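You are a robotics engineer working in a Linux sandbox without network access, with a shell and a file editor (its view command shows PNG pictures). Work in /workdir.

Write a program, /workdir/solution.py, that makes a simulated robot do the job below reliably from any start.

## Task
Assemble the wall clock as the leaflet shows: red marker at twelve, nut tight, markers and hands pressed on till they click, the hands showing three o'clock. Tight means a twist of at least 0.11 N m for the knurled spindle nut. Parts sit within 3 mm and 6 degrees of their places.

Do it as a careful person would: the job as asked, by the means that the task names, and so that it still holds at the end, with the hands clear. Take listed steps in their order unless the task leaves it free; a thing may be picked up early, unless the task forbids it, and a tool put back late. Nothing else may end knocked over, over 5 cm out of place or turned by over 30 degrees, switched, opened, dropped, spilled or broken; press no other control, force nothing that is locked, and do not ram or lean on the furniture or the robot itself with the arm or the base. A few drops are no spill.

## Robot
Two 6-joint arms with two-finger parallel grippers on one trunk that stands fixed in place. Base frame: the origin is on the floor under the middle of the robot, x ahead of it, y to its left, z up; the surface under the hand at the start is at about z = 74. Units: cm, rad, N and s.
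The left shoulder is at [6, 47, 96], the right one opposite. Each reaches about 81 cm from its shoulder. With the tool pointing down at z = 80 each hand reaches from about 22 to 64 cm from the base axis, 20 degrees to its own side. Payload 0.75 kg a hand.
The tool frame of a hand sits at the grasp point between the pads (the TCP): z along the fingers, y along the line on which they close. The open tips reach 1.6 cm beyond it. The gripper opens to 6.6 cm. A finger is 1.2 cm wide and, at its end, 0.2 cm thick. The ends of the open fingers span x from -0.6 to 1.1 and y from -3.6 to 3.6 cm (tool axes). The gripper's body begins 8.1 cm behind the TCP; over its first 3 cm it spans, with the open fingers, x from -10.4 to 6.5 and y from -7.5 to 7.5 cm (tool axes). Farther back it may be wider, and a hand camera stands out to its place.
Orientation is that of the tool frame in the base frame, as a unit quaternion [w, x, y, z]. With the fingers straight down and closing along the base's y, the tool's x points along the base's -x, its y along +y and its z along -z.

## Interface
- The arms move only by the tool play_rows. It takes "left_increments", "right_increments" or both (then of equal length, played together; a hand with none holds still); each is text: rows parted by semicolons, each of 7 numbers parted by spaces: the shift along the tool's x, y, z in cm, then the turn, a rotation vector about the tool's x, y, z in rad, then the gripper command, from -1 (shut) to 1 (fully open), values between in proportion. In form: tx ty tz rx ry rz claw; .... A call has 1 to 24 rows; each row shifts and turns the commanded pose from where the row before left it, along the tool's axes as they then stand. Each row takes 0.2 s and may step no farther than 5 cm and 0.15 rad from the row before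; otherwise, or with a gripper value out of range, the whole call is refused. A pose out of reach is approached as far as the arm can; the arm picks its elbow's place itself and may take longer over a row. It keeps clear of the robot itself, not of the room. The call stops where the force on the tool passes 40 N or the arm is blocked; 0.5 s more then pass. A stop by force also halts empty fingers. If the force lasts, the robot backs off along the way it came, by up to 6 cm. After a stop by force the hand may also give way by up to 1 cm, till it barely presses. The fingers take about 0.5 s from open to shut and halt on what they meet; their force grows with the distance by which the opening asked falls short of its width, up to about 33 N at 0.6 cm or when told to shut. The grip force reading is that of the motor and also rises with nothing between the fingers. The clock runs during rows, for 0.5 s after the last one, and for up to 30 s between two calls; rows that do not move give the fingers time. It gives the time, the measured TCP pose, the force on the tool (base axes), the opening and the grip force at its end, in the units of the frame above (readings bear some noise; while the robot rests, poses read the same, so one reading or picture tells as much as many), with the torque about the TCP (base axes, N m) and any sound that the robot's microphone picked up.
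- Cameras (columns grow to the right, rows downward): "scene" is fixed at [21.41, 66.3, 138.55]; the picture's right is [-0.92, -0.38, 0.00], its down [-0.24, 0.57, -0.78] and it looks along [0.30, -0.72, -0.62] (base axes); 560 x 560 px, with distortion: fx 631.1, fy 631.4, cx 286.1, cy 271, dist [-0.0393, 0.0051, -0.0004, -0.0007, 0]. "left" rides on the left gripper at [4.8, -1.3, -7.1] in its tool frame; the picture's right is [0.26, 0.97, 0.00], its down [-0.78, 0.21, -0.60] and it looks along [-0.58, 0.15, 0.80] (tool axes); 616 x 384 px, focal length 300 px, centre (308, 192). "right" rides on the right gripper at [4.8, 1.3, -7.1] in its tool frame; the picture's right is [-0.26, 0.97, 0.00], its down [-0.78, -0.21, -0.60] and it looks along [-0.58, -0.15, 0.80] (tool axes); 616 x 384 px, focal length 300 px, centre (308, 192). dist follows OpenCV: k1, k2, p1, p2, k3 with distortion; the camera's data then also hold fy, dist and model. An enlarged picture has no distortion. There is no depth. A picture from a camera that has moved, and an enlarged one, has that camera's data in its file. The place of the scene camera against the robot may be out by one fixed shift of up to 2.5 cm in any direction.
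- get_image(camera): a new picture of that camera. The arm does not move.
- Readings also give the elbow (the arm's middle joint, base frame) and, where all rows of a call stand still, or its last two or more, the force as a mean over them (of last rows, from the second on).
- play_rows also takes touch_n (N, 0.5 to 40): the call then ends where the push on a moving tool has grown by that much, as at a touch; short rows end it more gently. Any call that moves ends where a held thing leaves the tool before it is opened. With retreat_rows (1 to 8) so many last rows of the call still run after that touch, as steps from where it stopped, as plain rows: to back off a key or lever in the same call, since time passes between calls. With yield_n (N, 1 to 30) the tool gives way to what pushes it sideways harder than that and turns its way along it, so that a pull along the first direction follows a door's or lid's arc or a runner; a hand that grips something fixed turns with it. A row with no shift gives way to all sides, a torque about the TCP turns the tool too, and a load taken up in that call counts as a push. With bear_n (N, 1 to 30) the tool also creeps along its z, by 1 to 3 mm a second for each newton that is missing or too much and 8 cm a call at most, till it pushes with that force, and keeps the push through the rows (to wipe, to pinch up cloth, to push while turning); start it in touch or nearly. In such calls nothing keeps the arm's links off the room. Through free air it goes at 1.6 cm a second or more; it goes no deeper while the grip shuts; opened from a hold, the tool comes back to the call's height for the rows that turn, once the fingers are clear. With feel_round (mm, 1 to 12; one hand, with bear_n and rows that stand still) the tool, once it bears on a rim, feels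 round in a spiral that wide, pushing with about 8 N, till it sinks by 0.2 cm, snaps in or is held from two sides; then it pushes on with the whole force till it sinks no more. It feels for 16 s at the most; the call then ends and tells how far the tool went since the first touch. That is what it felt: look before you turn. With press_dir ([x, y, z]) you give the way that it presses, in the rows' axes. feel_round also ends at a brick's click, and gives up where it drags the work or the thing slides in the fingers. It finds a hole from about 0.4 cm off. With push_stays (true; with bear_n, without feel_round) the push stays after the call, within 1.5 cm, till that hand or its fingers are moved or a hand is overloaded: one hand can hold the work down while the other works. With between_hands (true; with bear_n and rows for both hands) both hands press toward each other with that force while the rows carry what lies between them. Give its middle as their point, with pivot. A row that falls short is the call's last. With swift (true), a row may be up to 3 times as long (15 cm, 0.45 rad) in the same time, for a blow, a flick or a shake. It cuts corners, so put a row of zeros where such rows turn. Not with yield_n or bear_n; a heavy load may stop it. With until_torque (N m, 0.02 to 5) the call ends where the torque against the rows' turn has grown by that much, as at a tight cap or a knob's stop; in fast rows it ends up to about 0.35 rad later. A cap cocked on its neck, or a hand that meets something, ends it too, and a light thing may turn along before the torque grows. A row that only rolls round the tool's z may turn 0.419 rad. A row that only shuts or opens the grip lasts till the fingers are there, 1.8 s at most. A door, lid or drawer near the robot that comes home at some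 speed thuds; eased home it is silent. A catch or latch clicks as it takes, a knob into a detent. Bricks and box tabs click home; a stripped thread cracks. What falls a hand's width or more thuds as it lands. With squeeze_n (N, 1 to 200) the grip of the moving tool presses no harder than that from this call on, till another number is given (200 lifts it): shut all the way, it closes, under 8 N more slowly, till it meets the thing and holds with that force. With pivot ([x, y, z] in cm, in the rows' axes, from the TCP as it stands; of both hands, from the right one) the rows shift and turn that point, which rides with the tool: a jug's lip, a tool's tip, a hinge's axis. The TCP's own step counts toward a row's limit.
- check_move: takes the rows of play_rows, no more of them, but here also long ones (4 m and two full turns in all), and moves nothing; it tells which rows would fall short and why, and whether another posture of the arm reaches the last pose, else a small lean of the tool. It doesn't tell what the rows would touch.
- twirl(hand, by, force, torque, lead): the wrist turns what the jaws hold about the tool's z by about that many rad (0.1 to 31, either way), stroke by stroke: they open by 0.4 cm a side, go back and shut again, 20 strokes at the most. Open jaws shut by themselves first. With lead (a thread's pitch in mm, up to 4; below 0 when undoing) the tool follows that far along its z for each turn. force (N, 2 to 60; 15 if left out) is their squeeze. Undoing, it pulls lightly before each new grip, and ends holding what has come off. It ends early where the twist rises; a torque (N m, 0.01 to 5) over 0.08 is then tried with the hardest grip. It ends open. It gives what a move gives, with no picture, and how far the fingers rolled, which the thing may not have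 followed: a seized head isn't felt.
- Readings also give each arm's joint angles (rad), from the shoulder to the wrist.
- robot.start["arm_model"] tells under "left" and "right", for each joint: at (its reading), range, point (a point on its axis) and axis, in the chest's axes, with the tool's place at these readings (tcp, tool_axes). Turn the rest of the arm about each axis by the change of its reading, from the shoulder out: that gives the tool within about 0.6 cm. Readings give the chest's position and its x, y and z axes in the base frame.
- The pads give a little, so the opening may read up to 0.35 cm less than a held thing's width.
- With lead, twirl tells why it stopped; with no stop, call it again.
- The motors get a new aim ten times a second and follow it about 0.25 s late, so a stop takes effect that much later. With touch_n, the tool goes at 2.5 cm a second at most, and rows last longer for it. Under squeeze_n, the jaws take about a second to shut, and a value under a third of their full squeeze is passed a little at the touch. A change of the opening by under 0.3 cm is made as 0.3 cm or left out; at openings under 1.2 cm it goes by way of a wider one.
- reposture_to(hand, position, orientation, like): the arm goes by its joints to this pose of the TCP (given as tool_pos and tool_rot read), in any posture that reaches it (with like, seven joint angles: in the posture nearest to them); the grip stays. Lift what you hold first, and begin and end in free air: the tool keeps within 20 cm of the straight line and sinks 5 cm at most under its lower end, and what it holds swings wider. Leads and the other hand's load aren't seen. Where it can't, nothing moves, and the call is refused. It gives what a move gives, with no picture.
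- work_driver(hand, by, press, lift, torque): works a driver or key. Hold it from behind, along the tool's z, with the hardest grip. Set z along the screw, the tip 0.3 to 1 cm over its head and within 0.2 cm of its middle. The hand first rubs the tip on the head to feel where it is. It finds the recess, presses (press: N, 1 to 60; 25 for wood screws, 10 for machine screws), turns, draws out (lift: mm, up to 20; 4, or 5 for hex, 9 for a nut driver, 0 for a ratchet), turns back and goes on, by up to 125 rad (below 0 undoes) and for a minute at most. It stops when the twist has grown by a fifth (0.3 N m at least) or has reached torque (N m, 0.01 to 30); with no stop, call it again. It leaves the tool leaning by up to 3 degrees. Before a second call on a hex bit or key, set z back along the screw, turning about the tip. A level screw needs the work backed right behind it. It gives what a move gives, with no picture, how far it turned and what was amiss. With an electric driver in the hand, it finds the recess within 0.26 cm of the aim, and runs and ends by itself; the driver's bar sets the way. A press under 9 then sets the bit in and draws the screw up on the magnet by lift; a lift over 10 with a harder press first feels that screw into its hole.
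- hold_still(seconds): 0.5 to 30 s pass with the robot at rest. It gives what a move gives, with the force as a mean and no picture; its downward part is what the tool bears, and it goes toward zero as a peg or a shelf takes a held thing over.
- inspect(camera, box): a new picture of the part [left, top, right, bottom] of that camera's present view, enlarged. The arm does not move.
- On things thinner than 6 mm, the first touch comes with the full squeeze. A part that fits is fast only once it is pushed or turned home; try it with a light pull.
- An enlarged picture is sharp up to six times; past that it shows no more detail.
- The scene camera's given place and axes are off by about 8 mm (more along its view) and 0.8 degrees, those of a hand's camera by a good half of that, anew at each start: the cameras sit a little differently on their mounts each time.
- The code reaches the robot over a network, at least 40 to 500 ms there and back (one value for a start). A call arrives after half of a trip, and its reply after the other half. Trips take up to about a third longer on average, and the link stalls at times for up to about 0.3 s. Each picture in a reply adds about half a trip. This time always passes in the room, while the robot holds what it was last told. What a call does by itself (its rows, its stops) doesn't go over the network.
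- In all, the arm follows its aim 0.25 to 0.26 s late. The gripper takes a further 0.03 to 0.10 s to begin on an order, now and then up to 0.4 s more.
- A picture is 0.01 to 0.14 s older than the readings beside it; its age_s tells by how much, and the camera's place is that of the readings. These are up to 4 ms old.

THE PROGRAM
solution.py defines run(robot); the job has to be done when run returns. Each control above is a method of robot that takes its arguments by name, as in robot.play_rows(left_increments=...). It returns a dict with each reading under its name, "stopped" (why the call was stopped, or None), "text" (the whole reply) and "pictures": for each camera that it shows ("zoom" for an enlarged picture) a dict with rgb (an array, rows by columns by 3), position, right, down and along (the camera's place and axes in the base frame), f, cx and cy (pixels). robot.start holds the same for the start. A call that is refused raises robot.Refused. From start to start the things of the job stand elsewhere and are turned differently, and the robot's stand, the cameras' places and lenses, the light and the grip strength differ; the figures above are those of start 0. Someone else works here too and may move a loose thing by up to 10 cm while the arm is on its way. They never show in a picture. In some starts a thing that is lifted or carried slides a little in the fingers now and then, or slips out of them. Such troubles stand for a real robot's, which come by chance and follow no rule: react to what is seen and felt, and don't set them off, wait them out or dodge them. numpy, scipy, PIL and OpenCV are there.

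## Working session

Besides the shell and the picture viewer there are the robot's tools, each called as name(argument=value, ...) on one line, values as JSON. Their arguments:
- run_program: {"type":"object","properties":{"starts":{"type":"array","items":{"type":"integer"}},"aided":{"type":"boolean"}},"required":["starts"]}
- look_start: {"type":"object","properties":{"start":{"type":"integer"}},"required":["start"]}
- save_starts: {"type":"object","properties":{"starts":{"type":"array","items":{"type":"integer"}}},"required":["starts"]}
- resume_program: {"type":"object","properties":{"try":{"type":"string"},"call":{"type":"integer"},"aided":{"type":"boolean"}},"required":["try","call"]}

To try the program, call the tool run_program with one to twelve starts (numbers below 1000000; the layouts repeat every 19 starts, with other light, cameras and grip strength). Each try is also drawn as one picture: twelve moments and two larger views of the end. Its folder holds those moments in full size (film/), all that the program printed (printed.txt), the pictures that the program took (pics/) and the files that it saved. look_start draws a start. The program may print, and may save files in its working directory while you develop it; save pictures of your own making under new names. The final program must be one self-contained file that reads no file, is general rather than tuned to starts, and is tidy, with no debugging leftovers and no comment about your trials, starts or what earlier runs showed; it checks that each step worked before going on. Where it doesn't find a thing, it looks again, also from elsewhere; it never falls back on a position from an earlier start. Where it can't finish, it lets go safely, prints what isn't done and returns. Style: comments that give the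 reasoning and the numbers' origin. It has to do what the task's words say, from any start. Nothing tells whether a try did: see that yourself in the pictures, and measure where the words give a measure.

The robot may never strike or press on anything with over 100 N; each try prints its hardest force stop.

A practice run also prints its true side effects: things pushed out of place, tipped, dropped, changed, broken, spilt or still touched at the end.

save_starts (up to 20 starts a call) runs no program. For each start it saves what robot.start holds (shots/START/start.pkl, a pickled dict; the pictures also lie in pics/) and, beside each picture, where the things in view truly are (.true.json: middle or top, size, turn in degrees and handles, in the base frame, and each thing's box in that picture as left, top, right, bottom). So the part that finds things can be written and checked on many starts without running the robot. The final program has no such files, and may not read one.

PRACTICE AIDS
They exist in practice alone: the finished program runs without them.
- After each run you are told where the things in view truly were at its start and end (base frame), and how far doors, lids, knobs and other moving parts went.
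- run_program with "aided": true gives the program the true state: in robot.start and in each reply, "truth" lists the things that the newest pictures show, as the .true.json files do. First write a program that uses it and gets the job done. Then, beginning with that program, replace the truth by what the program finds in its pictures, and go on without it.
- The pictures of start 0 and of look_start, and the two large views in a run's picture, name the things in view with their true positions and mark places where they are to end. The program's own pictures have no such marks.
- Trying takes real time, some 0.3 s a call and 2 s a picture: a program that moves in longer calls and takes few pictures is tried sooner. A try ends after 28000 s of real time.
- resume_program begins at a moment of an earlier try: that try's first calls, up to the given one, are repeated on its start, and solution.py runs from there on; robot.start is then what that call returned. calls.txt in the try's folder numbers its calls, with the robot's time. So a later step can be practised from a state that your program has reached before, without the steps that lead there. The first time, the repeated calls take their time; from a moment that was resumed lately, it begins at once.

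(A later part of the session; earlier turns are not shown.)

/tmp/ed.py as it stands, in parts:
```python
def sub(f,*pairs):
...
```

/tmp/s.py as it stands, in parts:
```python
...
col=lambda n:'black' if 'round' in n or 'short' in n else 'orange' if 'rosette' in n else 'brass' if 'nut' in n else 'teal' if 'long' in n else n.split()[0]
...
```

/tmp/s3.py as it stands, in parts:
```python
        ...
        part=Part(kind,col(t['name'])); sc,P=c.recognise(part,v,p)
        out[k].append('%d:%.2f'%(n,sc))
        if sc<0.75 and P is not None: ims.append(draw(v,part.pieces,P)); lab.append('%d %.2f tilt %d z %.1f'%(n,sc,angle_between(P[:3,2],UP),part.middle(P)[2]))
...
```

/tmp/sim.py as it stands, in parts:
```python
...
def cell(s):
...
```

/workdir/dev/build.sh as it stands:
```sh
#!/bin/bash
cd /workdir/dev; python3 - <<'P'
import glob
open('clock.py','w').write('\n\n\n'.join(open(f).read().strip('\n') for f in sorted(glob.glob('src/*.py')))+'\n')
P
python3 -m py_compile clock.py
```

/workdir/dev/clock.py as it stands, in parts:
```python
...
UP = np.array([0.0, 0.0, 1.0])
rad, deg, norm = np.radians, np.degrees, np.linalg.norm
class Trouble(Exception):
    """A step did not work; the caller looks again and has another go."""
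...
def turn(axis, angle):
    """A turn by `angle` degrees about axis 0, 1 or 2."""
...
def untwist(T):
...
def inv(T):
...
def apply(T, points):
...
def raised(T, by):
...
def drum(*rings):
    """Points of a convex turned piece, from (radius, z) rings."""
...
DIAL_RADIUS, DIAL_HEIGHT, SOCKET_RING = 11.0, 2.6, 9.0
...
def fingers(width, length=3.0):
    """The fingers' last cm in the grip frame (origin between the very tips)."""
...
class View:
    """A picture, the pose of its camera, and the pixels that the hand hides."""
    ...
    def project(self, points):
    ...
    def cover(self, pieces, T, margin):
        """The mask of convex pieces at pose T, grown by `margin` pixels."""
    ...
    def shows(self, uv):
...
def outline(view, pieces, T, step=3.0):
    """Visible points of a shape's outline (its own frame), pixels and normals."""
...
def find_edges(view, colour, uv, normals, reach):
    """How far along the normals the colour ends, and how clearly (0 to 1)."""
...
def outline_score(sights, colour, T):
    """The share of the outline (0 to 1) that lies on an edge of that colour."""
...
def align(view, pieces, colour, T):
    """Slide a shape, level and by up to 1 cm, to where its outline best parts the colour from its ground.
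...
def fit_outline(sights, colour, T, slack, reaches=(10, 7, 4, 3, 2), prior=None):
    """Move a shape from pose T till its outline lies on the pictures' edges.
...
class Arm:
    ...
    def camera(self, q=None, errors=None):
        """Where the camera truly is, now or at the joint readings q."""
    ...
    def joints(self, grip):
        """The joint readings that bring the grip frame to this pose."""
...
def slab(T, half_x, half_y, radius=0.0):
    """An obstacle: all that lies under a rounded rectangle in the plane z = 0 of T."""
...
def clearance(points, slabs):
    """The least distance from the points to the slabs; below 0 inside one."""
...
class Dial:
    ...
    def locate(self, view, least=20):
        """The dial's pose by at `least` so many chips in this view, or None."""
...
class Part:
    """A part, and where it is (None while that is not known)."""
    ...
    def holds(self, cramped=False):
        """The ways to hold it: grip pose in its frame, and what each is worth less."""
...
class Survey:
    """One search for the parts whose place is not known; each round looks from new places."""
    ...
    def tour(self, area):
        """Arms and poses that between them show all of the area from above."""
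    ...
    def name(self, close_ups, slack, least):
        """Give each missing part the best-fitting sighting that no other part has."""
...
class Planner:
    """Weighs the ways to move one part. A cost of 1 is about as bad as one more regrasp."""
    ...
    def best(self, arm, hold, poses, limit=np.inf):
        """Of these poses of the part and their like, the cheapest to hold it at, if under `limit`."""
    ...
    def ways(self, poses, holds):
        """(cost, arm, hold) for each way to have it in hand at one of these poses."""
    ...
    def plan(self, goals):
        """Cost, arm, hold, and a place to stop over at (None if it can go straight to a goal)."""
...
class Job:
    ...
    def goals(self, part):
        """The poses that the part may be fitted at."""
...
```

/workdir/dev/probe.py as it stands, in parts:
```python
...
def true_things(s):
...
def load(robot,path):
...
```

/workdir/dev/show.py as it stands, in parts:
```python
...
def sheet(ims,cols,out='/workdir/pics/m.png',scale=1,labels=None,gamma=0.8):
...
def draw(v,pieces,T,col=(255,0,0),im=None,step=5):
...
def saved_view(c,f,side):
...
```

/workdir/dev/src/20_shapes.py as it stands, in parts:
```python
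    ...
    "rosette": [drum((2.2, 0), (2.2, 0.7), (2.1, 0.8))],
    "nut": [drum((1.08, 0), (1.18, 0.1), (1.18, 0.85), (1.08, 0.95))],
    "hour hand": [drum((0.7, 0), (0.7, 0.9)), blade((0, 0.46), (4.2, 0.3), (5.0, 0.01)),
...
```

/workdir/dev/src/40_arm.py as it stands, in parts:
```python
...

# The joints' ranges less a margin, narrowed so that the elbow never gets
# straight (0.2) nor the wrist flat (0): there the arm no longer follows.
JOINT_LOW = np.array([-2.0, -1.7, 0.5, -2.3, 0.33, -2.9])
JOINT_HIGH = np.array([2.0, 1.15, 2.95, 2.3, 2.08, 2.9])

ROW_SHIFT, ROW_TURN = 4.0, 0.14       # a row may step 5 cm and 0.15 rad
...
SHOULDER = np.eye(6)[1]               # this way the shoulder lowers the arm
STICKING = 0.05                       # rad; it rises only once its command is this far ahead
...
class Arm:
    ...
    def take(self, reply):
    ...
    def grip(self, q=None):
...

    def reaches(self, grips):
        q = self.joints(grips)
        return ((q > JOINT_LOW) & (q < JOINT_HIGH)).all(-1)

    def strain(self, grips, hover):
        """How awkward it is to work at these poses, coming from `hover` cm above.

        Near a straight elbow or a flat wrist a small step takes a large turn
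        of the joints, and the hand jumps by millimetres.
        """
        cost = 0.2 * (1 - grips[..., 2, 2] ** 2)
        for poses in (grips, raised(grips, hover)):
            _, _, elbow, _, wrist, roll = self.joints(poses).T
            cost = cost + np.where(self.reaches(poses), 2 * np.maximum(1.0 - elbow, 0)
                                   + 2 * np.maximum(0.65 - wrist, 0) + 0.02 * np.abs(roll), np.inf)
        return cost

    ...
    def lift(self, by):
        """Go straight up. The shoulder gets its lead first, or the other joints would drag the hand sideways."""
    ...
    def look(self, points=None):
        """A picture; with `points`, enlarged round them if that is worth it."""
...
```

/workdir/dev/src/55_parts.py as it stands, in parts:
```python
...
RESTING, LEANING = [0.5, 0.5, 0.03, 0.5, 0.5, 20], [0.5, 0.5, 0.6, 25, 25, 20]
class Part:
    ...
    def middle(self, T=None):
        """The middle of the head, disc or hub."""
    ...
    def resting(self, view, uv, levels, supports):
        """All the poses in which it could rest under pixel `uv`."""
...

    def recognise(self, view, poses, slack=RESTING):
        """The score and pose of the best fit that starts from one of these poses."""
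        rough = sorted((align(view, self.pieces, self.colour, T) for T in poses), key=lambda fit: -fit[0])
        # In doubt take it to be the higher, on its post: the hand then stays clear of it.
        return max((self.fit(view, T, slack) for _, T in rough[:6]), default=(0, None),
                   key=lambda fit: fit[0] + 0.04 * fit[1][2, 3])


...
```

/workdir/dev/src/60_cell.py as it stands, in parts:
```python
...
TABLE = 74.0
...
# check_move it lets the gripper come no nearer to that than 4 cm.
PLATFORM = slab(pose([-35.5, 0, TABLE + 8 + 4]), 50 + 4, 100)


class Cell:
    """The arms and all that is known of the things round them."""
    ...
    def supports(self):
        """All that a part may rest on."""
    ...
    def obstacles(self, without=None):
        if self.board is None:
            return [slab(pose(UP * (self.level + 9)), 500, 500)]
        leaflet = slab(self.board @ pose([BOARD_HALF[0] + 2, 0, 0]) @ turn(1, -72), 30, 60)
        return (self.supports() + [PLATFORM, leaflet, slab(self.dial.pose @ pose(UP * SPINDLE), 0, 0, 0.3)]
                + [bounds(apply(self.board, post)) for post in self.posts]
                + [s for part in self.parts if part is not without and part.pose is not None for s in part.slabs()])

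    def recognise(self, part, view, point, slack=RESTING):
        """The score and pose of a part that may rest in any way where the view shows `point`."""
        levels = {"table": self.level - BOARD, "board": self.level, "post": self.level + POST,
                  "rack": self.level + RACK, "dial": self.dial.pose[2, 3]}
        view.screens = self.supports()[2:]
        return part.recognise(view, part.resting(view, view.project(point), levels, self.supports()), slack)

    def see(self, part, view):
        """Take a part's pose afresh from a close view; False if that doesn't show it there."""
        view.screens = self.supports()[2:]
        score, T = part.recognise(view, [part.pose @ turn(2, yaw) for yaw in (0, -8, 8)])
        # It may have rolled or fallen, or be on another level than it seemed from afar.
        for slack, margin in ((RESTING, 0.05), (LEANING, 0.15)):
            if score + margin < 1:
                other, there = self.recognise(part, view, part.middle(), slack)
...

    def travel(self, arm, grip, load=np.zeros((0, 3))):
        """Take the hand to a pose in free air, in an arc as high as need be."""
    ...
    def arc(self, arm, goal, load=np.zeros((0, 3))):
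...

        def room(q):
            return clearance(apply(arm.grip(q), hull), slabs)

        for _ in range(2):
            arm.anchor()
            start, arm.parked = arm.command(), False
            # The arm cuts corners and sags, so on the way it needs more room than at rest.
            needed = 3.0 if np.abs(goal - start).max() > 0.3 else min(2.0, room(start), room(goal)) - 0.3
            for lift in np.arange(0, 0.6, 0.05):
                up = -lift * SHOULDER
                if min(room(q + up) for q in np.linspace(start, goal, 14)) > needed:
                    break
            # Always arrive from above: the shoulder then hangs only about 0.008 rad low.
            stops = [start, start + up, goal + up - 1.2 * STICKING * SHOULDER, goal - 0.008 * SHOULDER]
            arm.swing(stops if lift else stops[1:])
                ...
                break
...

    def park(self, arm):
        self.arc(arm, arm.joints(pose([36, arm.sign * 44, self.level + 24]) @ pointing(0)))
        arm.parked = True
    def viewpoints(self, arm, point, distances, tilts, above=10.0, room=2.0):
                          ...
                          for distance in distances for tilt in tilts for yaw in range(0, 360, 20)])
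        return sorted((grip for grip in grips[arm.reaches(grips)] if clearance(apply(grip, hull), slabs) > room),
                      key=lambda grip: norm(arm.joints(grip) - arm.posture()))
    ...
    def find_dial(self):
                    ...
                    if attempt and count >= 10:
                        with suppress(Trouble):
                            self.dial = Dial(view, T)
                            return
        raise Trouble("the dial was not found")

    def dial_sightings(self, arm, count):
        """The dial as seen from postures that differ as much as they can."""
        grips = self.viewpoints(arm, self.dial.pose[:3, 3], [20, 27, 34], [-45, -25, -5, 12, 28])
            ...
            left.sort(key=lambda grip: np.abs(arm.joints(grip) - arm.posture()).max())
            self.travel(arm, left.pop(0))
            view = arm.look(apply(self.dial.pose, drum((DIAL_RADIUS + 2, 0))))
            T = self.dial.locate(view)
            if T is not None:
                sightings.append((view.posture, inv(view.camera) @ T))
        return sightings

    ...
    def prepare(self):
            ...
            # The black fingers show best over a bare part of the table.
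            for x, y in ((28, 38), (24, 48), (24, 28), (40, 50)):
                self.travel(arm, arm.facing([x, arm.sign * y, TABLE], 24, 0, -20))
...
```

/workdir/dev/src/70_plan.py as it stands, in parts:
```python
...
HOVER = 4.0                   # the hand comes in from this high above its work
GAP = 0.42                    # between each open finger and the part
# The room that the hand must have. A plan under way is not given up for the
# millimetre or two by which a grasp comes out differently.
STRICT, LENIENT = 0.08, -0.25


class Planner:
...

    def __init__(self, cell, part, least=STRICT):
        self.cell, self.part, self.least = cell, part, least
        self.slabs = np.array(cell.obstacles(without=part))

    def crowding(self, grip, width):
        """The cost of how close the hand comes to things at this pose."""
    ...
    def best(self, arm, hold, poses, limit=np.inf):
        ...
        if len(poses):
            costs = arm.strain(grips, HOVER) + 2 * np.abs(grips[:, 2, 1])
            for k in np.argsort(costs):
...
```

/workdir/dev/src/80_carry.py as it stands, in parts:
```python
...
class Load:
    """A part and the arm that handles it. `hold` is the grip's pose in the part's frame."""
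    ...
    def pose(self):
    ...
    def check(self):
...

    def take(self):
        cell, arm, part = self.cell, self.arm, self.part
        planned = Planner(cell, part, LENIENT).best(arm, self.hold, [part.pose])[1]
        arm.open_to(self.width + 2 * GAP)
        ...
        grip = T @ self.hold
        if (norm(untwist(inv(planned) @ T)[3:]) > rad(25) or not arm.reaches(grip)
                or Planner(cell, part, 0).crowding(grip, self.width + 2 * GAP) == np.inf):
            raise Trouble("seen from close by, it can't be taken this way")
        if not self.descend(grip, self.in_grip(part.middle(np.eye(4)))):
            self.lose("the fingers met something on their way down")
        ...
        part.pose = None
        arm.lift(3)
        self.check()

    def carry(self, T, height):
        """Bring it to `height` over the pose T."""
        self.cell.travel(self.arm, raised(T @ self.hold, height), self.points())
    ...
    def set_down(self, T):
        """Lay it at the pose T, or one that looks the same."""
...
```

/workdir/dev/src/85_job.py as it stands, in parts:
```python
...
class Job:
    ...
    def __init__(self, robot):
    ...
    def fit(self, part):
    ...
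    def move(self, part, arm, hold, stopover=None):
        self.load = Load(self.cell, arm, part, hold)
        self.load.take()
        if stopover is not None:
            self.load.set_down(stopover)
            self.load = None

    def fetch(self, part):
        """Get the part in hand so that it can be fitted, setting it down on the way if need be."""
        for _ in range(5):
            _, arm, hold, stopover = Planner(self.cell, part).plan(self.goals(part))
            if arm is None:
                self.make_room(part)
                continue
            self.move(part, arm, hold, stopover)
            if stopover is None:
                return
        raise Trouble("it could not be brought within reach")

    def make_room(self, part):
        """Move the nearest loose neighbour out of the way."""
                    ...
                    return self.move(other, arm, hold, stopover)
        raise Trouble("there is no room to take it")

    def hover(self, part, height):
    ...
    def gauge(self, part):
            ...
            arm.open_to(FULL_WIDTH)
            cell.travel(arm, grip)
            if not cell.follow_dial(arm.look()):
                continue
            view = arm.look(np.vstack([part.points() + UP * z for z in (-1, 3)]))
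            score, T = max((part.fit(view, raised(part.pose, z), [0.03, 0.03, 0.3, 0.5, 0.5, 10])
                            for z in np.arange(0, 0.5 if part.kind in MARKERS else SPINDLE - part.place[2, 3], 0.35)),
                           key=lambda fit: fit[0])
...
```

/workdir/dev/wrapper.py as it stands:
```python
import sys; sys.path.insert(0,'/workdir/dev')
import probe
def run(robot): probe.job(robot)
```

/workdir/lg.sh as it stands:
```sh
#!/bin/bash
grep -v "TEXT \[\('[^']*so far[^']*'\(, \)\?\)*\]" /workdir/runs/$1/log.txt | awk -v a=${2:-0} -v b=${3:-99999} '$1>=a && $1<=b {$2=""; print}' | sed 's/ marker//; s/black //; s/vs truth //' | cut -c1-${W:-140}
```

```bash
cd /workdir; ./lg.sh 041_start9 648 720 | head -32; echo; ./lg.sh 041_start8 841 925; echo; ./lg.sh 041_start2 855 920;  echo; ./lg.sh 041_start5 845 990
```

```text
648  FIT round try 1
648  move round left from [61. 16.7 75.2] tilt 89 hold -70 stopover [58.1 28.9 75.2] tilt 90
651  see True moved -1 0 0 0.99 [-5 1 -5] tilt 89/90
655  down True [-0.2 0.5 0.2] F 1 -1 3 calls 4 q2 1.00
659  inhand True [ 0.9 -0. 0.3] [-0. 0.5 -0.2] 1.00 w 1.46
665  move round left from [57.6 28.5 75.2] tilt 90 hold 45
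669  see True moved 2 -2 0 0.99 [-5 0 -5] tilt 90/90
673  down True [-0.4 -0.9 -0.2] F -7 5 5 calls 4 q2 1.59
678  inhand True [ 1.9 -0.2 2.2] [-0.2 -1.4 0.3] 1.00 w 1.46
690  enter [-0.5 -2.4 5.7] F 0 -1 10 pushes 4 calls 12 q2 1.17 q4 1.11 tilt 44 hour 10
699  press False [33] sank 6.3
705  gauge [ 0.14 -2.65] [-3 0 -4] tilt 1/2
714  HEARD ['heard: snap']
715  press True [18] sank 5.6
716  FIT round try 2
720  gauge [ 0.02 -0.5 ] [-3 0 -3] tilt 1/2
720  FIT round try 1
720  !! Trying again (round): there is no room to take it
720  FIT round try 2
720  !! Trying again (round): there is no room to take it
720  search None []
720  searched None 0 views
720  FIT round try 3
720  !! Trying again (round): there is no room to take it
720  search None []
720  searched None 0 views
720  FIT round try 4
720  !! Trying again (round): there is no room to take it
720  search None []
720  searched None 0 views
720  FIT round try 5
720  !! Trying again (round): there is no room to take it

841  gauge [ 0.06 -2.08] [2 1 2] tilt 5/5
841  FIT hour hand try 1
841  move hour hand right from [ 62.3 -21.8 76.3] tilt 0 hold 45
844  see True moved -2 0 3 0.98 [4 4 4] tilt 2/0
851  down True [-0.6 0.3 1.1] F -11 -9 3 calls 7 q2 0.93
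856  inhand True [-0.4 0.2 -0.3] [ 2.1 2. -0.8] 1.00 w 1.25
865  enter [ 0.2 -0.2 2.4] F -4 -5 4 pushes 0 calls 9 q2 1.96 q4 0.85 tilt 54 hour 0
866  inhand True [1.8 0.1 0.7] [-6.9 8. -6.5] 0.78 w 1.25
867  !! Trying again (hour hand): it can't be fitted as it is held
869  inhand True [ 0.4 0. -0.7] [ 5.2 -0.6 7.5] 0.76 w 1.25
880  FIT hour hand try 2
880  move hour hand right from [ 53.5 -11.5 75.4] tilt 0 hold 20
883  see True moved 1 4 0 0.82 [3 6 1] tilt 0/0
887  down True [-0.1 0. 0.8] F 4 1 5 calls 4 q2 1.01
892  inhand True [ 1.1 0.2 -5.3] [ 1.4 -3.1 -0.3] 1.00 w 1.27
909  enter [-1.6 -0.3 4.4] F 2 3 3 pushes 3 calls 17 q2 1.72 q4 0.74 tilt 21 hour 3
910  inhand True [ 0.4 0.1 -0.3] [-1.3 1.8 0.2] 0.95 w 1.27
914  HEARD ['heard: snap']
915  press True [25] sank 3.7
921  gauge [0.03 0.6 ] [2 2 1] tilt 5/5
921  FIT teal minute hand try 1
921  move teal minute hand right from [ 62.3 -33.2 76.5] tilt 0 hold 20
924  see True moved -2 -2 0 1.00 no truth

859  gauge [ 0.75 -2.76] [1 -2 -9] tilt 0/0
867  down True [ 0.2 -0.2 1.4] F 0 0 4 calls 5 q2 0.90
907  TEXT ['stopped in row 7 (right hand): the held thing left the tool; the commanded pose is now the measured one']
907  !! Trying again (nut): it slipped out of the fingers
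909  FIT brass nut try 2
914  gauge [ 0.58 -1.24] [1 -2 -7] tilt 0/0
920  down True [ 0. 0.5 -0.6] F 3 3 3 calls 4 q2 0.91

846  enter [-0.2 0.6 1.4] F 4 2 8 pushes 1 calls 10 q2 0.98 q4 0.74 tilt 46 hour 11
848  HEARD ['heard: snap']
849  press True [18] sank 2.7
851  FIT orange rosette try 1
851  move orange rosette left from [62. 8.2 76.2] tilt 0 hold 45
855  see True moved 1 1 0 1.00 [-3 7 -1] tilt 0/0
859  down True [ 0.7 1.2 -0.3] F -8 7 4 calls 4 q2 0.98
861  TEXT ['stopped in row 6 (left hand): the held thing left the tool; the commanded pose is now the measured one']
861  !! Trying again (rosette): it slipped out of the fingers
863  search [62.14 8.16 79.52] ['orange rosette']
885  searched None 6 views
885  orange rosette [61.9 8.2 76.1] [-4 6 -2] tilt 0/0
885  FIT orange rosette try 2
885  move orange rosette left from [61.9 8.2 76.1] tilt 0 hold 45
889  see True moved 1 0 0 1.00 [-3 6 -1] tilt 0/0
894  down True [ 0.3 -0.2 1. ] F -3 3 2 calls 5 q2 0.94
899  inhand True [-0.4 0. 1.4] [ 0.3 0.3 -0.3] 0.99 w 4.22
921  enter [ 0.8 -0.4 1.5] F 0 0 5 pushes 0 calls 22 q2 0.91 q4 0.52 tilt 45 hour 0
928  gauge [-0.04 -0.21] [-1 5 -2] tilt 0/0
928  FIT brass nut try 1
928  move brass nut left from [62. 17.8 75.2] tilt 0 hold 45
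931  see False moved 0 0 0 0.09 [-4 17 -12] tilt 0/0
931  !! Trying again (nut): it is no longer where it was
933  search [61.67 17.59 78.88] ['brass nut']
952  searched None 5 views
952  brass nut [61.9 16.7 76.2] [-5 6 -2] tilt 0/0
952  FIT brass nut try 2
952  move brass nut left from [61.9 16.7 76.2] tilt 0 hold 45
956  see True moved 1 1 0 0.98 [-4 7 -2] tilt 0/0
960  down True [0.3 0.1 1.3] F -8 6 4 calls 4 q2 1.13
965  inhand True [-1.5 0.1 -0.7] [ 0.1 6.6 -0.1] 0.90 w 2.23
968  inhand True [0.2 0.2 0.2] [-0.1 0.2 0.3] 0.73 w 2.23
981  enter [1.6 0.8 1. ] F -10 11 7 pushes 0 calls 13 q2 0.78 q4 0.75 tilt 53 hour 6
989  gauge [ 0.75 -1.29] [-2 5 -9] tilt 0/0
```

```bash
cd /workdir; python3 - <<'P'
import sys; sys.path.insert(0,'dev')
from show import *
st=pickle.load(open('shots/0/start.pkl','rb')); print(st['arm_model']['right']['range'])
j=pickle.load(open('runs/041_start5/job_401.pkl','rb')); c=j.cell
p=[p for p in c.parts if p.name.startswith('red')][0]
cost,a,h,s=Planner(c,p).plan(j.goals(p)); T=Planner(c,p).best(a,h,j.goals(p))[1]
print(cost,a.side,a.joints(T@h),a.joints(raised(T@h,4)))
print([round(w[0],2) for w in Planner(c,p).ways(j.goals(p),[(h,e) for h,e in p.holds() if h[0,2]>0])])
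for s in range(19):
    T=true_things(s); r=[t for t in T if 'rosette' in t['name']]; d=[t for t in T if 'dial' in t['name']]
    print(s,r and r[0]['centre'][:2],d[0]['centre'][:2],end='; ')
P
./lg.sh 041_start0 290 345;  ./lg.sh 041_start10 300 330; ./lg.sh 041_start11 715 800
```

```text
[[-3.05433, 3.05433], [-1.81514, 1.22173], [0.0, 0.0], [0.03491, 3.10669], [-3.05433, 3.05433], [-1.8326, 2.19911], [-3.05433, 3.05433]]
0.9920377206663682 right [ 0.38  1.15  0.82  1.05  1.06 -1.76] [ 0.38  1.07  0.84  1.02  1.09 -1.7 ]
[np.float64(0.87), np.float64(0.9), np.float64(1.02), np.float64(1.18)]
0 [61.9, 10.0] [49.3, -5.9]; 1 [62.3, 7.8] [37.9, -7.9]; 2 [61.0, 10.9] [48.9, -5.5]; 3 [66.5, 8.6] [50.5, -12.4]; 4 [62.0, 17.6] [39.9, 1.3]; 5 [62.4, 7.6] [49.9, -8.4]; 6 [61.6, 13.9] [44.9, 1.4]; 7 [66.8, 8.6] [48.1, -11.5]; 8 [62.3, 6.8] [36.5, -9.0]; 9 [67.3, 6.8] [43.3, -6.3]; 10 [60.8, 12.0] [39.1, -4.3]; 11 [62.4, 7.6] [49.9, -8.4]; 12 [61.3, 7.6] [49.1, -8.6]; 13 [61.0, 14.3] [41.0, -1.8]; 14 [61.3, 9.1] [41.1, -8.2]; 15 [66.8, 13.0] [47.1, -2.5]; 16 [61.5, 15.1] [39.4, -0.5]; 17 [62.4, 7.6] [36.7, -12.1]; 18 [61.3, 8.7] [49.1, -7.5]; 296  enter [-0.2 0.1 2.7] F -3 -2 4 pushes 0 calls 16 q2 1.44 q4 0.79 tilt 18 hour 3
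298  HEARD ['heard: snap']
299  press True [18] sank 2.4
301  FIT red square try 1
301  move red square right from [ 41.9 -36.8 75.6] tilt 90 hold 90 stopover [ 40.5 -35. 75.6] tilt 90
304  see True moved 0 0 0 1.00 [2 1 -2] tilt 90/90
309  down True [-0.5 1.4 -0.5] F -3 0 3 calls 5 q2 1.98
313  inhand True [-0.4 -0.1 -1.3] [-1.8 -0.3 1.3] 1.00 w 2.3
319  move red square right from [ 40.1 -34.5 75.6] tilt 90 hold 50
322  see True moved 1 0 0 1.00 [2 1 -2] tilt 89/90
329  down True [-0.7 -1.3 -0.1] F -5 -3 4 calls 7 q2 2.08
331  !! Trying again (square): it can't be fitted as it is held
333  inhand True [ 0.5 -0. -0.7] [-1.7 3.5 1.8] 0.82 w 1.7
340  FIT red square try 2
340  move red square right from [ 39.1 -34.6 75.6] tilt 90 hold 50
343  see True moved 2 -1 0 1.00 [1 0 -2] tilt 89/90
303  inhand True [ 0.1 -0.2 -0.2] [ 0.4 -0.6 0.6] 0.97 w 1.68
310  move yellow square right from [51.5 5.4 75.6] tilt 90 hold 54
314  see True moved -1 -1 0 1.00 [0 0 -2] tilt 89/90
314  !! Trying again (square): seen from close by, it can't be taken this way
316  FIT yellow square try 2
316  move yellow square left from [51.4 5.3 75.6] tilt 89 hold -90 stopover [52.6 5.8 75.6] tilt 90
320  see True moved -1 1 0 1.00 [-1 1 -2] tilt 90/90
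324  down True [ 0.4 -1.2 -0.3] F -5 3 2 calls 4 q2 1.18
328  inhand True [ 0.1 -0.3 -0.1] [ 1.6 2.6 -2.4] 0.98 w 2.3
718  enter [0.4 0.4 3.8] F -2 -5 3 pushes 0 calls 6 q2 1.58 q4 1.08 tilt 50 hour 4
721  HEARD ['heard: snap']
722  press True [22] sank 3.4
724  FIT round try 1
724  move round right from [ 43.5 -29. 75.6] tilt 89 hold 90 stopover [ 40.4 -22.9 75.6] tilt 90
728  see True moved 0 0 0 0.93 [3 1 -1] tilt 89/90
732  down True [ 0.2 -0.1 0.1] F 1 1 4 calls 4 q2 1.99
733  !! Trying again (round): the fingers shut to 1.82 cm
735  search [ 43.53 -28.43 75.29] ['round']
756  searched None 4 views
756  round [ 43.8 -28.2 75.6] [6 2 -5] tilt 90/124
756  FIT round try 2
756  move round right from [ 43.8 -28.2 75.6] tilt 90 hold 85 stopover [ 39.3 -30. 75.6] tilt 90
760  see True moved -2 -1 1 0.95 [3 1 -1] tilt 123/124
760  !! Trying again (round): seen from close by, it can't be taken this way
762  search None []
762  searched None 0 views
762  FIT round try 3
762  move round right from [ 43.6 -28.3 75.8] tilt 123 hold 125 stopover [ 40.9 -26.8 75.6] tilt 90
765  see True moved 0 0 0 0.96 [3 1 -1] tilt 123/124
769  down True [1.4 0.2 0.6] F -2 -1 2 calls 4 q2 1.86
773  inhand True [-1.9 1.3 0.1] [ 0.8 35.8 0.2] 0.64 w 1.47
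773  !! Trying again (round): it has turned in the fingers
775  inhand True [ 0.4 0.1 -0.6] [ 0.2 -0.2 0.1] 0.64 w 1.47
783  search None []
783  searched None 0 views
783  FIT round try 4
783  move round right from [ 41. -25.7 75.6] tilt 90 hold 70 stopover [ 31.3 -29.3 74.7] tilt 90
786  see True moved -1 2 0 0.97 [3 1 -1] tilt 90/90
792  down True [ 0.7 0.1 -0.3] F -6 -2 2 calls 6 q2 1.75
796  inhand True [ 0.8 0.1 -0.2] [-0.2 0. 0.4] 1.00 w 1.43
```

```bash
cd /workdir/dev; python3 - <<'P'
from ed import *
sub('40_arm.py','''# The joints' ranges less a margin, narrowed so that the elbow never gets
# straight (0.2) nor the wrist flat (0): there the arm no longer follows.
JOINT_LOW = np.array([-2.0, -1.7, 0.5, -2.3, 0.33, -2.9])
''','''# The joints' ranges less a margin, narrowed so that the elbow never gets
# straight (0.2) nor the wrist flat (0): there the arm no longer follows. Nor
# does the upper arm lean back far enough to put the elbow into the wall.
JOINT_LOW = np.array([-2.0, -0.3, 0.5, -2.3, 0.33, -2.9])
''','''    def reaches(self, grips):
        q = self.joints(grips)
        return ((q > JOINT_LOW) & (q < JOINT_HIGH)).all(-1)

    def strain(self, grips, hover):
        """How awkward it is to work at these poses, coming from `hover` cm above.

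        Near a straight elbow or a flat wrist a small step takes a large turn
        of the joints, and the hand jumps by millimetres.
        """
''','''    def spare(self, grips):
        """How many rad the joints have left at these poses; below 0 out of reach."""
        q = self.joints(grips)
        return np.minimum(q - JOINT_LOW, JOINT_HIGH - q).min(-1)

    def strain(self, grips, hover, least):
        """How awkward it is to work at these poses, coming from `hover` cm above.

        Near a straight elbow or a flat wrist a small step takes a large turn
        of the joints, and the hand jumps by millimetres. Near a joint's end
        nothing is left for a grasp that comes out a little differently.
        """
''','''            cost = cost + np.where(self.reaches(poses), 2 * np.maximum(1.0 - elbow, 0)
                                   + 2 * np.maximum(0.65 - wrist, 0) + 0.02 * np.abs(roll), np.inf)
''','''            spare = self.spare(poses)
            cost = cost + np.where(spare > least, 2 * np.maximum(1.0 - elbow, 0) + 2 * np.maximum(0.65 - wrist, 0)
                                   + 0.02 * np.abs(roll) + 8 * np.maximum(0.06 - spare, 0), np.inf)
''')
sub('70_plan.py','''# The room that the hand must have. A plan under way is not given up for the
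# millimetre or two by which a grasp comes out differently.
STRICT, LENIENT = 0.08, -0.25
''','''# The room that the hand (cm) and the joints (rad) must have. A plan under way is
# not given up for the millimetre or two by which things come out differently.
STRICT, TAKING, LENIENT = (0.08, 0.0), (0.0, -0.02), (-0.25, -0.04)
''','''    def __init__(self, cell, part, least=STRICT):
        self.cell, self.part, self.least = cell, part, least
''','''    def __init__(self, cell, part, room=STRICT):
        self.cell, self.part, (self.least, self.spare) = cell, part, room
''','arm.strain(grips, HOVER)','arm.strain(grips, HOVER, self.spare)')
sub('60_cell.py','''PLATFORM = slab(pose([-35.5, 0, TABLE + 8 + 4]), 50 + 4, 100)
''','''PLATFORM = slab(pose([-35.5, 0, TABLE + 8 + 4]), 50 + 4, 100)
# A wall runs along the table's right end, 59 to 70 cm from the robot's middle.
WALL = slab(pose([0, -57, 0]) @ turn(0, -90), 500, 500)
''','''            return [slab(pose(UP * (self.level + 9)), 500, 500)]''','''            return [WALL, slab(pose(UP * (self.level + 9)), 500, 500)]''',
'[PLATFORM, leaflet, slab','[PLATFORM, WALL, leaflet, slab',
'''            return clearance(apply(arm.grip(q), hull), slabs)

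''','''            return clearance(apply(arm.grip(q), hull), slabs)

        def lifted(q, lift):
            return q - np.clip(q[1] - JOINT_LOW[1] + 0.08, 0, lift) * SHOULDER

''','''                up = -lift * SHOULDER
                if min(room(q + up) for q in np.linspace(start, goal, 14)) > needed:
                    break
''','''                if min(map(room, np.linspace(lifted(start, lift), lifted(goal, lift), 14))) > needed:
                    break
''','stops = [start, start + up, goal + up - 1.2 * STICKING * SHOULDER, goal - 0.008 * SHOULDER]','stops = [start, lifted(start, lift), lifted(goal, lift + 1.2 * STICKING), goal - 0.008 * SHOULDER]',
'arm.sign * 44, self.level + 24','arm.sign * 40, self.level + 24',
'grips[arm.reaches(grips)]','grips[arm.spare(grips) > 0]',
'''            self.travel(arm, left.pop(0))
            view = arm.look(apply(self.dial.pose, drum((DIAL_RADIUS + 2, 0))))
            T = self.dial.locate(view)
            if T is not None:
                sightings.append((view.posture, inv(view.camera) @ T))
''','''            with suppress(Trouble):
                self.travel(arm, left.pop(0))
                view = arm.look(apply(self.dial.pose, drum((DIAL_RADIUS + 2, 0))))
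                T = self.dial.locate(view)
                if T is not None:
                    sightings.append((view.posture, inv(view.camera) @ T))
''','((28, 38), (24, 48), (24, 28), (40, 50))','((28, 38), (26, 28), (32, 44), (28, 18))',
'''        return part.recognise(view, part.resting(view, view.project(point), levels, self.supports()), slack)
''','''        poses = part.resting(view, view.project(point), levels, self.supports())
        return part.recognise(view, poses, self.supports(), slack)
''','for yaw in (0, -8, 8)])','for yaw in (0, -8, 8)], self.supports())')
sub('55_parts.py','''    def recognise(self, view, poses, slack=RESTING):
        """The score and pose of the best fit that starts from one of these poses."""
        rough = sorted((align(view, self.pieces, self.colour, T) for T in poses), key=lambda fit: -fit[0])
        # In doubt take it to be the higher, on its post: the hand then stays clear of it.
        return max((self.fit(view, T, slack) for _, T in rough[:6]), default=(0, None),
                   key=lambda fit: fit[0] + 0.04 * fit[1][2, 3])
''','''    def recognise(self, view, poses, supports, slack=RESTING):
        """The score and pose of the best fit that starts from one of these poses."""
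        def merit(fit):
            # It can't be sunk into anything. In doubt take it to be the
            # higher, on its post: the hand then stays clear of it.
            score, T = fit
            return score + 0.3 * min(clearance(apply(T, self.pieces[0]), supports) + 0.2, 0) + 0.04 * T[2, 3]

        rough = sorted((align(view, self.pieces, self.colour, T) for T in poses), key=merit, reverse=True)
        return max((self.fit(view, T, slack) for _, T in rough[:6]), default=(0, None), key=merit)
''')
sub('65_survey.py','''            cell.travel(arm, grip)
            view = arm.look()
''','''            try:
                cell.travel(arm, grip)
            except Trouble:
                continue
            view = arm.look()
''')
sub('80_carry.py','''    def take(self):
        cell''','''    def take(self):
        """Pick it up; False if, seen from close by, it can't be taken with this hold."""
        cell''','''        if (norm(untwist(inv(planned) @ T)[3:]) > rad(25) or not arm.reaches(grip)
                or Planner(cell, part, 0).crowding(grip, self.width + 2 * GAP) == np.inf):
            raise Trouble("seen from close by, it can't be taken this way")
''','''        planner = Planner(cell, part, TAKING)
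        if (norm(untwist(inv(planned) @ T)[3:]) > rad(25) or arm.spare(grip) < planner.spare
                or planner.crowding(grip, self.width + 2 * GAP) == np.inf):
            return False
''','''        arm.lift(3)
        self.check()

    def carry''','''        arm.lift(3)
        self.check()
        return True

    def carry''')
sub('85_job.py','''        self.load = Load(self.cell, arm, part, hold)
        self.load.take()
        if stopover is not None:
            self.load.set_down(stopover)
            self.load = None
''','''        """Take a part, and set it down again if a stopover is given."""
        self.load = Load(self.cell, arm, part, hold)
        if self.load.take():
            if stopover is None:
                return
            self.load.set_down(stopover)
        self.load = None
''','''        for _ in range(5):
            _, arm, hold, stopover = Planner(self.cell, part).plan(self.goals(part))
            if arm is None:
                self.make_room(part)
                continue
            self.move(part, arm, hold, stopover)
            if stopover is None:
                return
''','''        for _ in range(7):
            _, arm, hold, stopover = Planner(self.cell, part).plan(self.goals(part))
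            if arm is None:
                self.make_room(part)
            else:
                self.move(part, arm, hold, stopover)
            if self.load is not None:
                return
''','''        raise Trouble("there is no room to take it")
''','''        # Perhaps it was misjudged; have it searched for afresh.
        self.cell.lost_at, part.pose = part.middle(), None
        raise Trouble("there is no room to take it")
''')
P
grep -n "reaches(" src/*.py | grep -v "def \|reaches)"; ./build.sh; cd ..; python3 /tmp/s3.py 041_start9 2>&1 | cut -c1-100 | head -16
```

```text
0 centre roset [67.  7. 76.] 213:1.00
1 round hour m [47.  9. 76.] 161:0.98 173:0.97 191:0.94
2 round hour m [48. 28. 76.] 180:0.96 199:0.98
3 yellow squar [62. 24. 76.] 211:1.00
4 round hour m [57.  9. 77.] 224:1.00 249:1.00
5 round hour m [62. 16. 76.] 171:1.00 210:0.97 221:0.95 247:0.96
6 green square [ 56. -28.  77.] 131:0.88 156:0.85 157:0.90
7 round hour m [ 42. -29.  76.] 106:0.93 128:0.90
8 round hour m [ 43. -32.  76.] 107:0.91 129:0.93
9 blue square  [48. 19. 76.] 181:0.98 183:0.99 200:1.00 205:1.00 259:1.00
10 round hour m [ 56. -33.  77.] 116:1.00 130:0.95
11 round hour m [ 56. -38.  77.] 118:1.00
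12 red square h [ 43. -36.  76.] 108:1.00 135:1.00 140:1.00
13 knurled spin [67. 15. 76.] 212:1.00 248:0.98
14 short hour h [ 68. -23.  76.] 114:1.00 115:1.00
```

```bash
cd /workdir; sed -i "s/out\[k\].append('%d:%.2f'%(n,sc))/out[k].append('%d:%.2f\/%+.1f'%(n,sc,(part.middle(P)-p)[2] if P is not None else 9))/" /tmp/s3.py; python3 /tmp/s3.py 041_start9 7,8,1 | cut -c1-120;  python3 /tmp/s3.py 041_start5 | cut -c1-120; python3 - <<'P'
import sys; sys.path.insert(0,'dev')
from show import *
j=pickle.load(open('runs/041_start5/job_401.pkl','rb')); c=j.cell
class R: start=pickle.load(open('shots/0/start.pkl','rb'))
c.robot=R
for b in (None,c.board):
    c.board=b; s=Survey(c)
    for k in range(3):
        t=time.time(); tour=s.tour(s.WHOLE); seen=np.zeros(len(s.WHOLE),bool)
        for arm,grip in tour:
            frame=View(R.start['pictures'][arm.side],arm.eye); frame.hidden=frame.cover(fingers(0,6.7),np.eye(4),25); eye=(grip@arm.eye)[:3,3]
            seen|=(norm((s.WHOLE-eye)[:,:2],axis=1)<0.75*(eye[2]-c.level))&frame.shows(frame.project(apply(inv(grip),s.WHOLE)))
        print(len(tour),'views; seen %.3f'%seen.mean(),'%.1fs'%(time.time()-t),s.WHOLE[~seen][:,:2].astype(int).tolist()[:14])
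P
```

```text
7 round hour m [ 42. -29.  76.] 106:0.93/-0.0 128:0.90/-0.0
8 round hour m [ 43. -32.  76.] 107:0.91/-0.0 129:0.93/-0.0
1 round hour m [47.  9. 76.] 161:0.98/-0.0 173:0.97/-0.0 191:0.94/-0.0
0 centre roset [62.  8. 76.] 234:1.00/-0.0 243:1.00/-0.0
1 round hour m [46. 10. 77.] 195:1.00/+0.5
2 round hour m [45. 26. 76.] 200:0.99/-0.0 205:0.99/-0.0
3 yellow squar [55. 30. 76.] 201:1.00/-0.0 206:1.00/-0.0
4 round hour m [52. 10. 77.] 194:1.00/+0.5 228:0.98/+0.5
5 round hour m [60. 22. 76.] 192:1.00/-0.0 214:0.98/-0.0
6 green square [ 52. -27.  77.] 114:0.99/+0.5 121:0.99/+0.5 155:0.98/+0.5 177:0.92/+0.5
7 round hour m [ 43. -24.  76.] 
8 round hour m [ 46. -32.  77.] 115:1.00/+0.5 160:1.00/+0.5
9 blue square  [46. 15. 77.] 196:1.00/+0.5 229:1.00/+0.5
10 round hour m [ 56. -33.  76.] 107:0.95/-0.0 116:0.97/-0.0
11 round hour m [ 52. -37.  77.] 108:0.99/+0.5 119:1.00/+0.5
12 red square h [ 39. -35.  76.] 146:1.00/-0.0 150:0.99/-0.0 161:1.00/-0.0 163:1.00/-0.0
13 knurled spin [62. 16. 76.] 242:0.98/-1.1 248:0.97/-1.1
14 short hour h [ 63. -23.  76.] 106:0.97/+0.0 169:0.99/+0.0
23 views; seen 0.950 0.1s [[24, -39], [24, 42], [24, 45], [27, -42], [27, -9], [27, -6], [27, 12], [27, 15], [33, -15], [36, -24], [36, 45], [39, -27], [42, -33], [42, -30]]
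25 views; seen 0.892 0.1s [[24, -54], [24, -51], [27, -54], [27, -3], [30, -54], [33, -54], [33, -33], [33, -24], [33, 33], [33, 42], [33, 45], [36, -54], [36, 33], [39, -54]]
7 views; seen 0.299 0.1s [[24, -54], [24, -51], [24, -48], [24, -45], [24, -42], [24, -39], [24, -36], [24, -33], [24, -30], [24, -27], [24, -24], [24, -21], [24, -18], [24, -15]]
24 views; seen 0.957 0.4s [[27, 48], [30, -24], [30, -21], [30, -6], [30, -3], [30, 0], [30, 48], [33, 9], [33, 18], [42, -6], [45, -36], [45, 33], [48, -12], [51, -15]]
20 views; seen 0.852 0.4s [[24, 0], [24, 3], [24, 9], [24, 12], [24, 15], [24, 24], [24, 27], [24, 30], [24, 36], [27, -9], [27, -6], [27, -3], [27, 21], [27, 24]]
6 views; seen 0.250 0.4s [[24, -54], [24, -51], [24, -48], [24, -45], [24, -42], [24, -39], [24, -36], [24, -33], [24, -30], [24, -27], [24, -24], [24, -21], [24, -18], [24, -15]]
```

```bash
cd /workdir; cat > /tmp/s4.py <<'E'
exec(open('/tmp/s.py').read().split('res=')[0])
ims=[];lab=[]; t=T[int(sys.argv[2])]; p=np.array(t['centre'])+off
for n in sys.argv[3].split(','):
    f=glob.glob(d+'pics/%s_*.png'%n)[0]; side=sys.argv[4]
    v=saved_view(c,f,side); v.hidden=v.cover(fingers(0,6.7),v.camera@inv(c.arms[side=='right'].eye),v.f/150); v.screens=c.supports()[2:]
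    kind='round' if 'round' in t['name'] else 'square' if 'square' in t['name'] else 'rosette' if 'roset' in t['name'] else 'nut' if 'nut' in t['name'] else 'hour hand'
    part=Part(kind,col(t['name']))
    for name,l in (('board',c.level),('post',c.level+POST)):
        sc,P=part.recognise(v,part.resting(v,v.project(p),{name:l},c.supports()),c.supports()); ims.append(draw(v,part.pieces,P)[60:330,150:460]); lab.append('%s %s %.2f z %.2f'%(n,name,sc,P[2,3]))
sheet(ims,4,labels=lab)
E
python3 /tmp/s4.py 041_start5 13 242,248 left
```

```text
(no output)
```

View /workdir/pics/m.png

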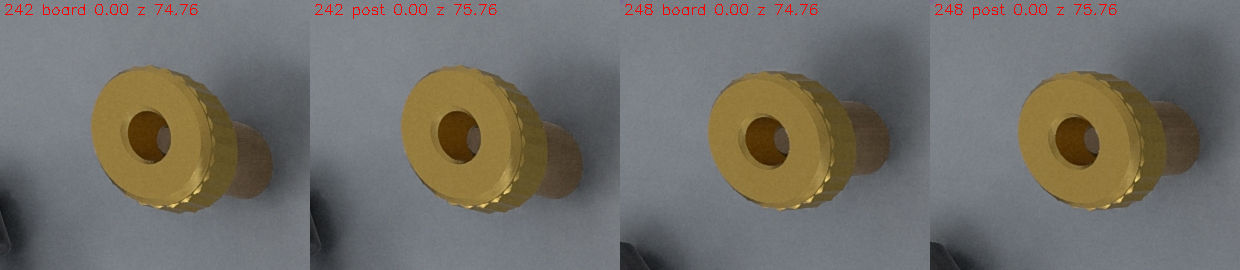

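```bash
cd /workdir; python3 /tmp/s4.py 041_start5 13 242,248 right; ls runs/041_start5/pics | grep -B4 "^242_zoom.png" | tr '\n' ' '
```

```text
234_zoom.png 241_right.json 241_right.png 242_zoom.json 242_zoom.png 
```

View /workdir/pics/m.png

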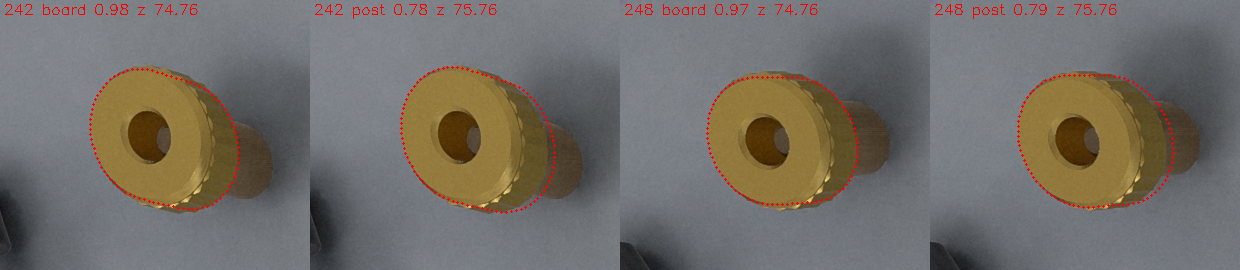

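```bash
cd /workdir; cat > /tmp/n.py <<'E'
import sys; sys.path.insert(0,'/workdir/dev')
from show import *
ims=[];lab=[]
for run in ('041_start5','041_start0','041_start2','041_start11'):
    P=pickle.load(open(f'runs/{run}/pics.pkl','rb'))
    for n,tag,v,pieces,T in P:
        if abs(pieces[0][:,0].max()-1.18)<1e-3 and len(ims)<6 and (tag=='hand' or tag=='gauge' and len(ims)==2): ims.append(draw(v,pieces,T)); lab.append('%s %d %s'%(run,n,tag))
sheet(ims,3,scale=0.7,labels=lab)
E
python3 /tmp/n.py
```

```text
(no output)
```

View /workdir/pics/m.png

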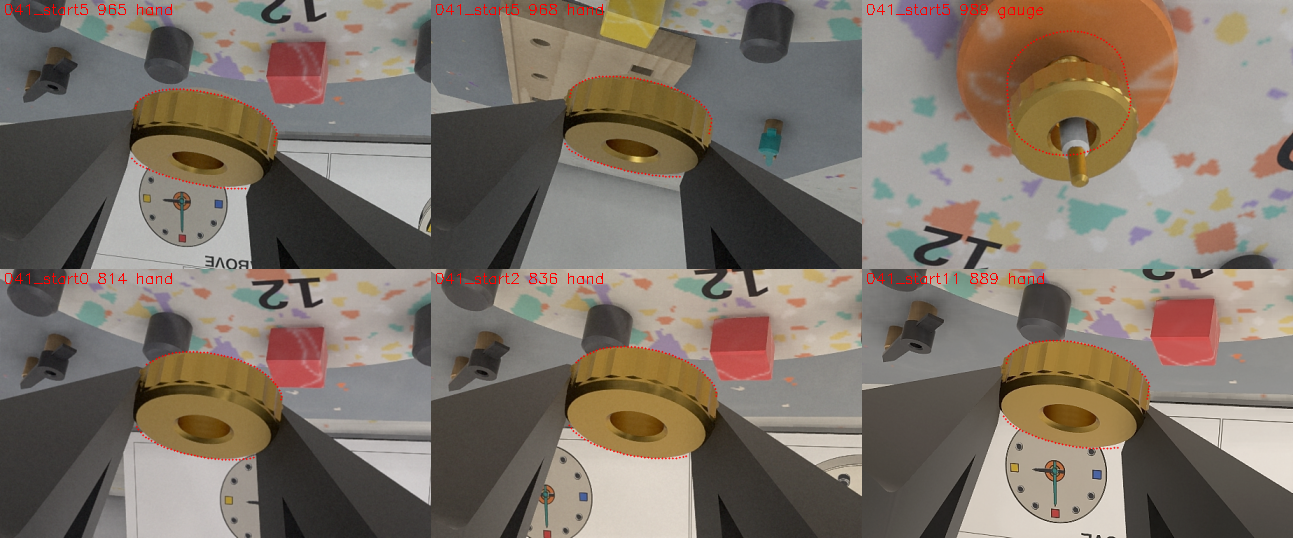

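```bash
cd /workdir; cat > /tmp/n2.py <<'E'
import sys; sys.path.insert(0,'/workdir/dev')
from show import *
data=[]
for run in ('041_start5','041_start0','041_start2','041_start11','041_start8','041_start10'):
    for n,tag,v,pieces,T in pickle.load(open(f'runs/{run}/pics.pkl','rb')):
        if abs(pieces[0][:,0].max()-1.18)<1e-3 and tag in('hand','see') and outline_score([(v,pieces)],'brass',T)>0.6: data.append((tag,v,T))
print(len(data))
def shape(x): r,h,ct,cb=x; return [drum((r-cb,0),(r,cb),(r,h-ct),(r-ct,h))]
def res(x):
    out=[]
    for tag,v,T in data:
        S_=[(v,shape(x))]; F=fit_outline(S_,'brass',T,[.3,.3,.02 if tag=='see' else .3,*([.3,.3,.3] if tag=='see' else [1,1,1])],(8,4,3,2))
        _,uv,nn=outline(v,shape(x),F); o,cl=find_edges(v,'brass',uv,nn,5); out.append(np.mean(np.minimum(np.abs(o),3)*cl)/cl.mean())
    return np.mean(out)
x=np.array([1.18,.95,.1,.1]); b=res(x); print(b)
for st in (.04,.04,.02,.02):
    for k in range(4):
        for s in (st,-st):
            y=x.copy(); y[k]+=s*(0.5 if k==0 else 1); r=res(y)
            if r<b: b,x=r,y; break
    print(x,b)
E
python3 /tmp/n2.py
```

```text
15
0.887536017102446
[1.18 0.95 0.1  0.1 ] 0.887536017102446
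[1.18 0.95 0.1  0.1 ] 0.887536017102446
[1.18 0.95 0.12 0.08] 0.8469232847501316
[1.18 0.95 0.12 0.08] 0.8469232847501316
```

```bash
cd /workdir; sed -i 's/"nut": \[drum((1.08, 0), (1.18, 0.1), (1.18, 0.85), (1.08, 0.95))\]/"nut": [drum((1.1, 0), (1.18, 0.08), (1.18, 0.83), (1.06, 0.95))]/' dev/src/20_shapes.py; dev/build.sh; cp dev/wrapper.py solution.py; rm -rf dev/src_ctx7; cp -r dev/src dev/src_ctx7; python3 /tmp/q.py runs/035_start7/job_884.pkl | tail -2
```

```text
black round marker [55.9  7.4 75.5] axis [-0.47  0.88  0.  ] in board [-2.42 14.64  0.8 ] picks [np.float64(2.27), np.float64(2.32), np.float64(2.39), np.float64(2.44), np.float64(2.5)] goals [array([ 43., -18.,  77.]), array([ 40., -14.,  77.])]
  puts [np.float64(0.07), np.float64(0.11), np.float64(0.16), np.float64(0.19), np.float64(0.21)] plan 3.9232704016895696 1.0s
```

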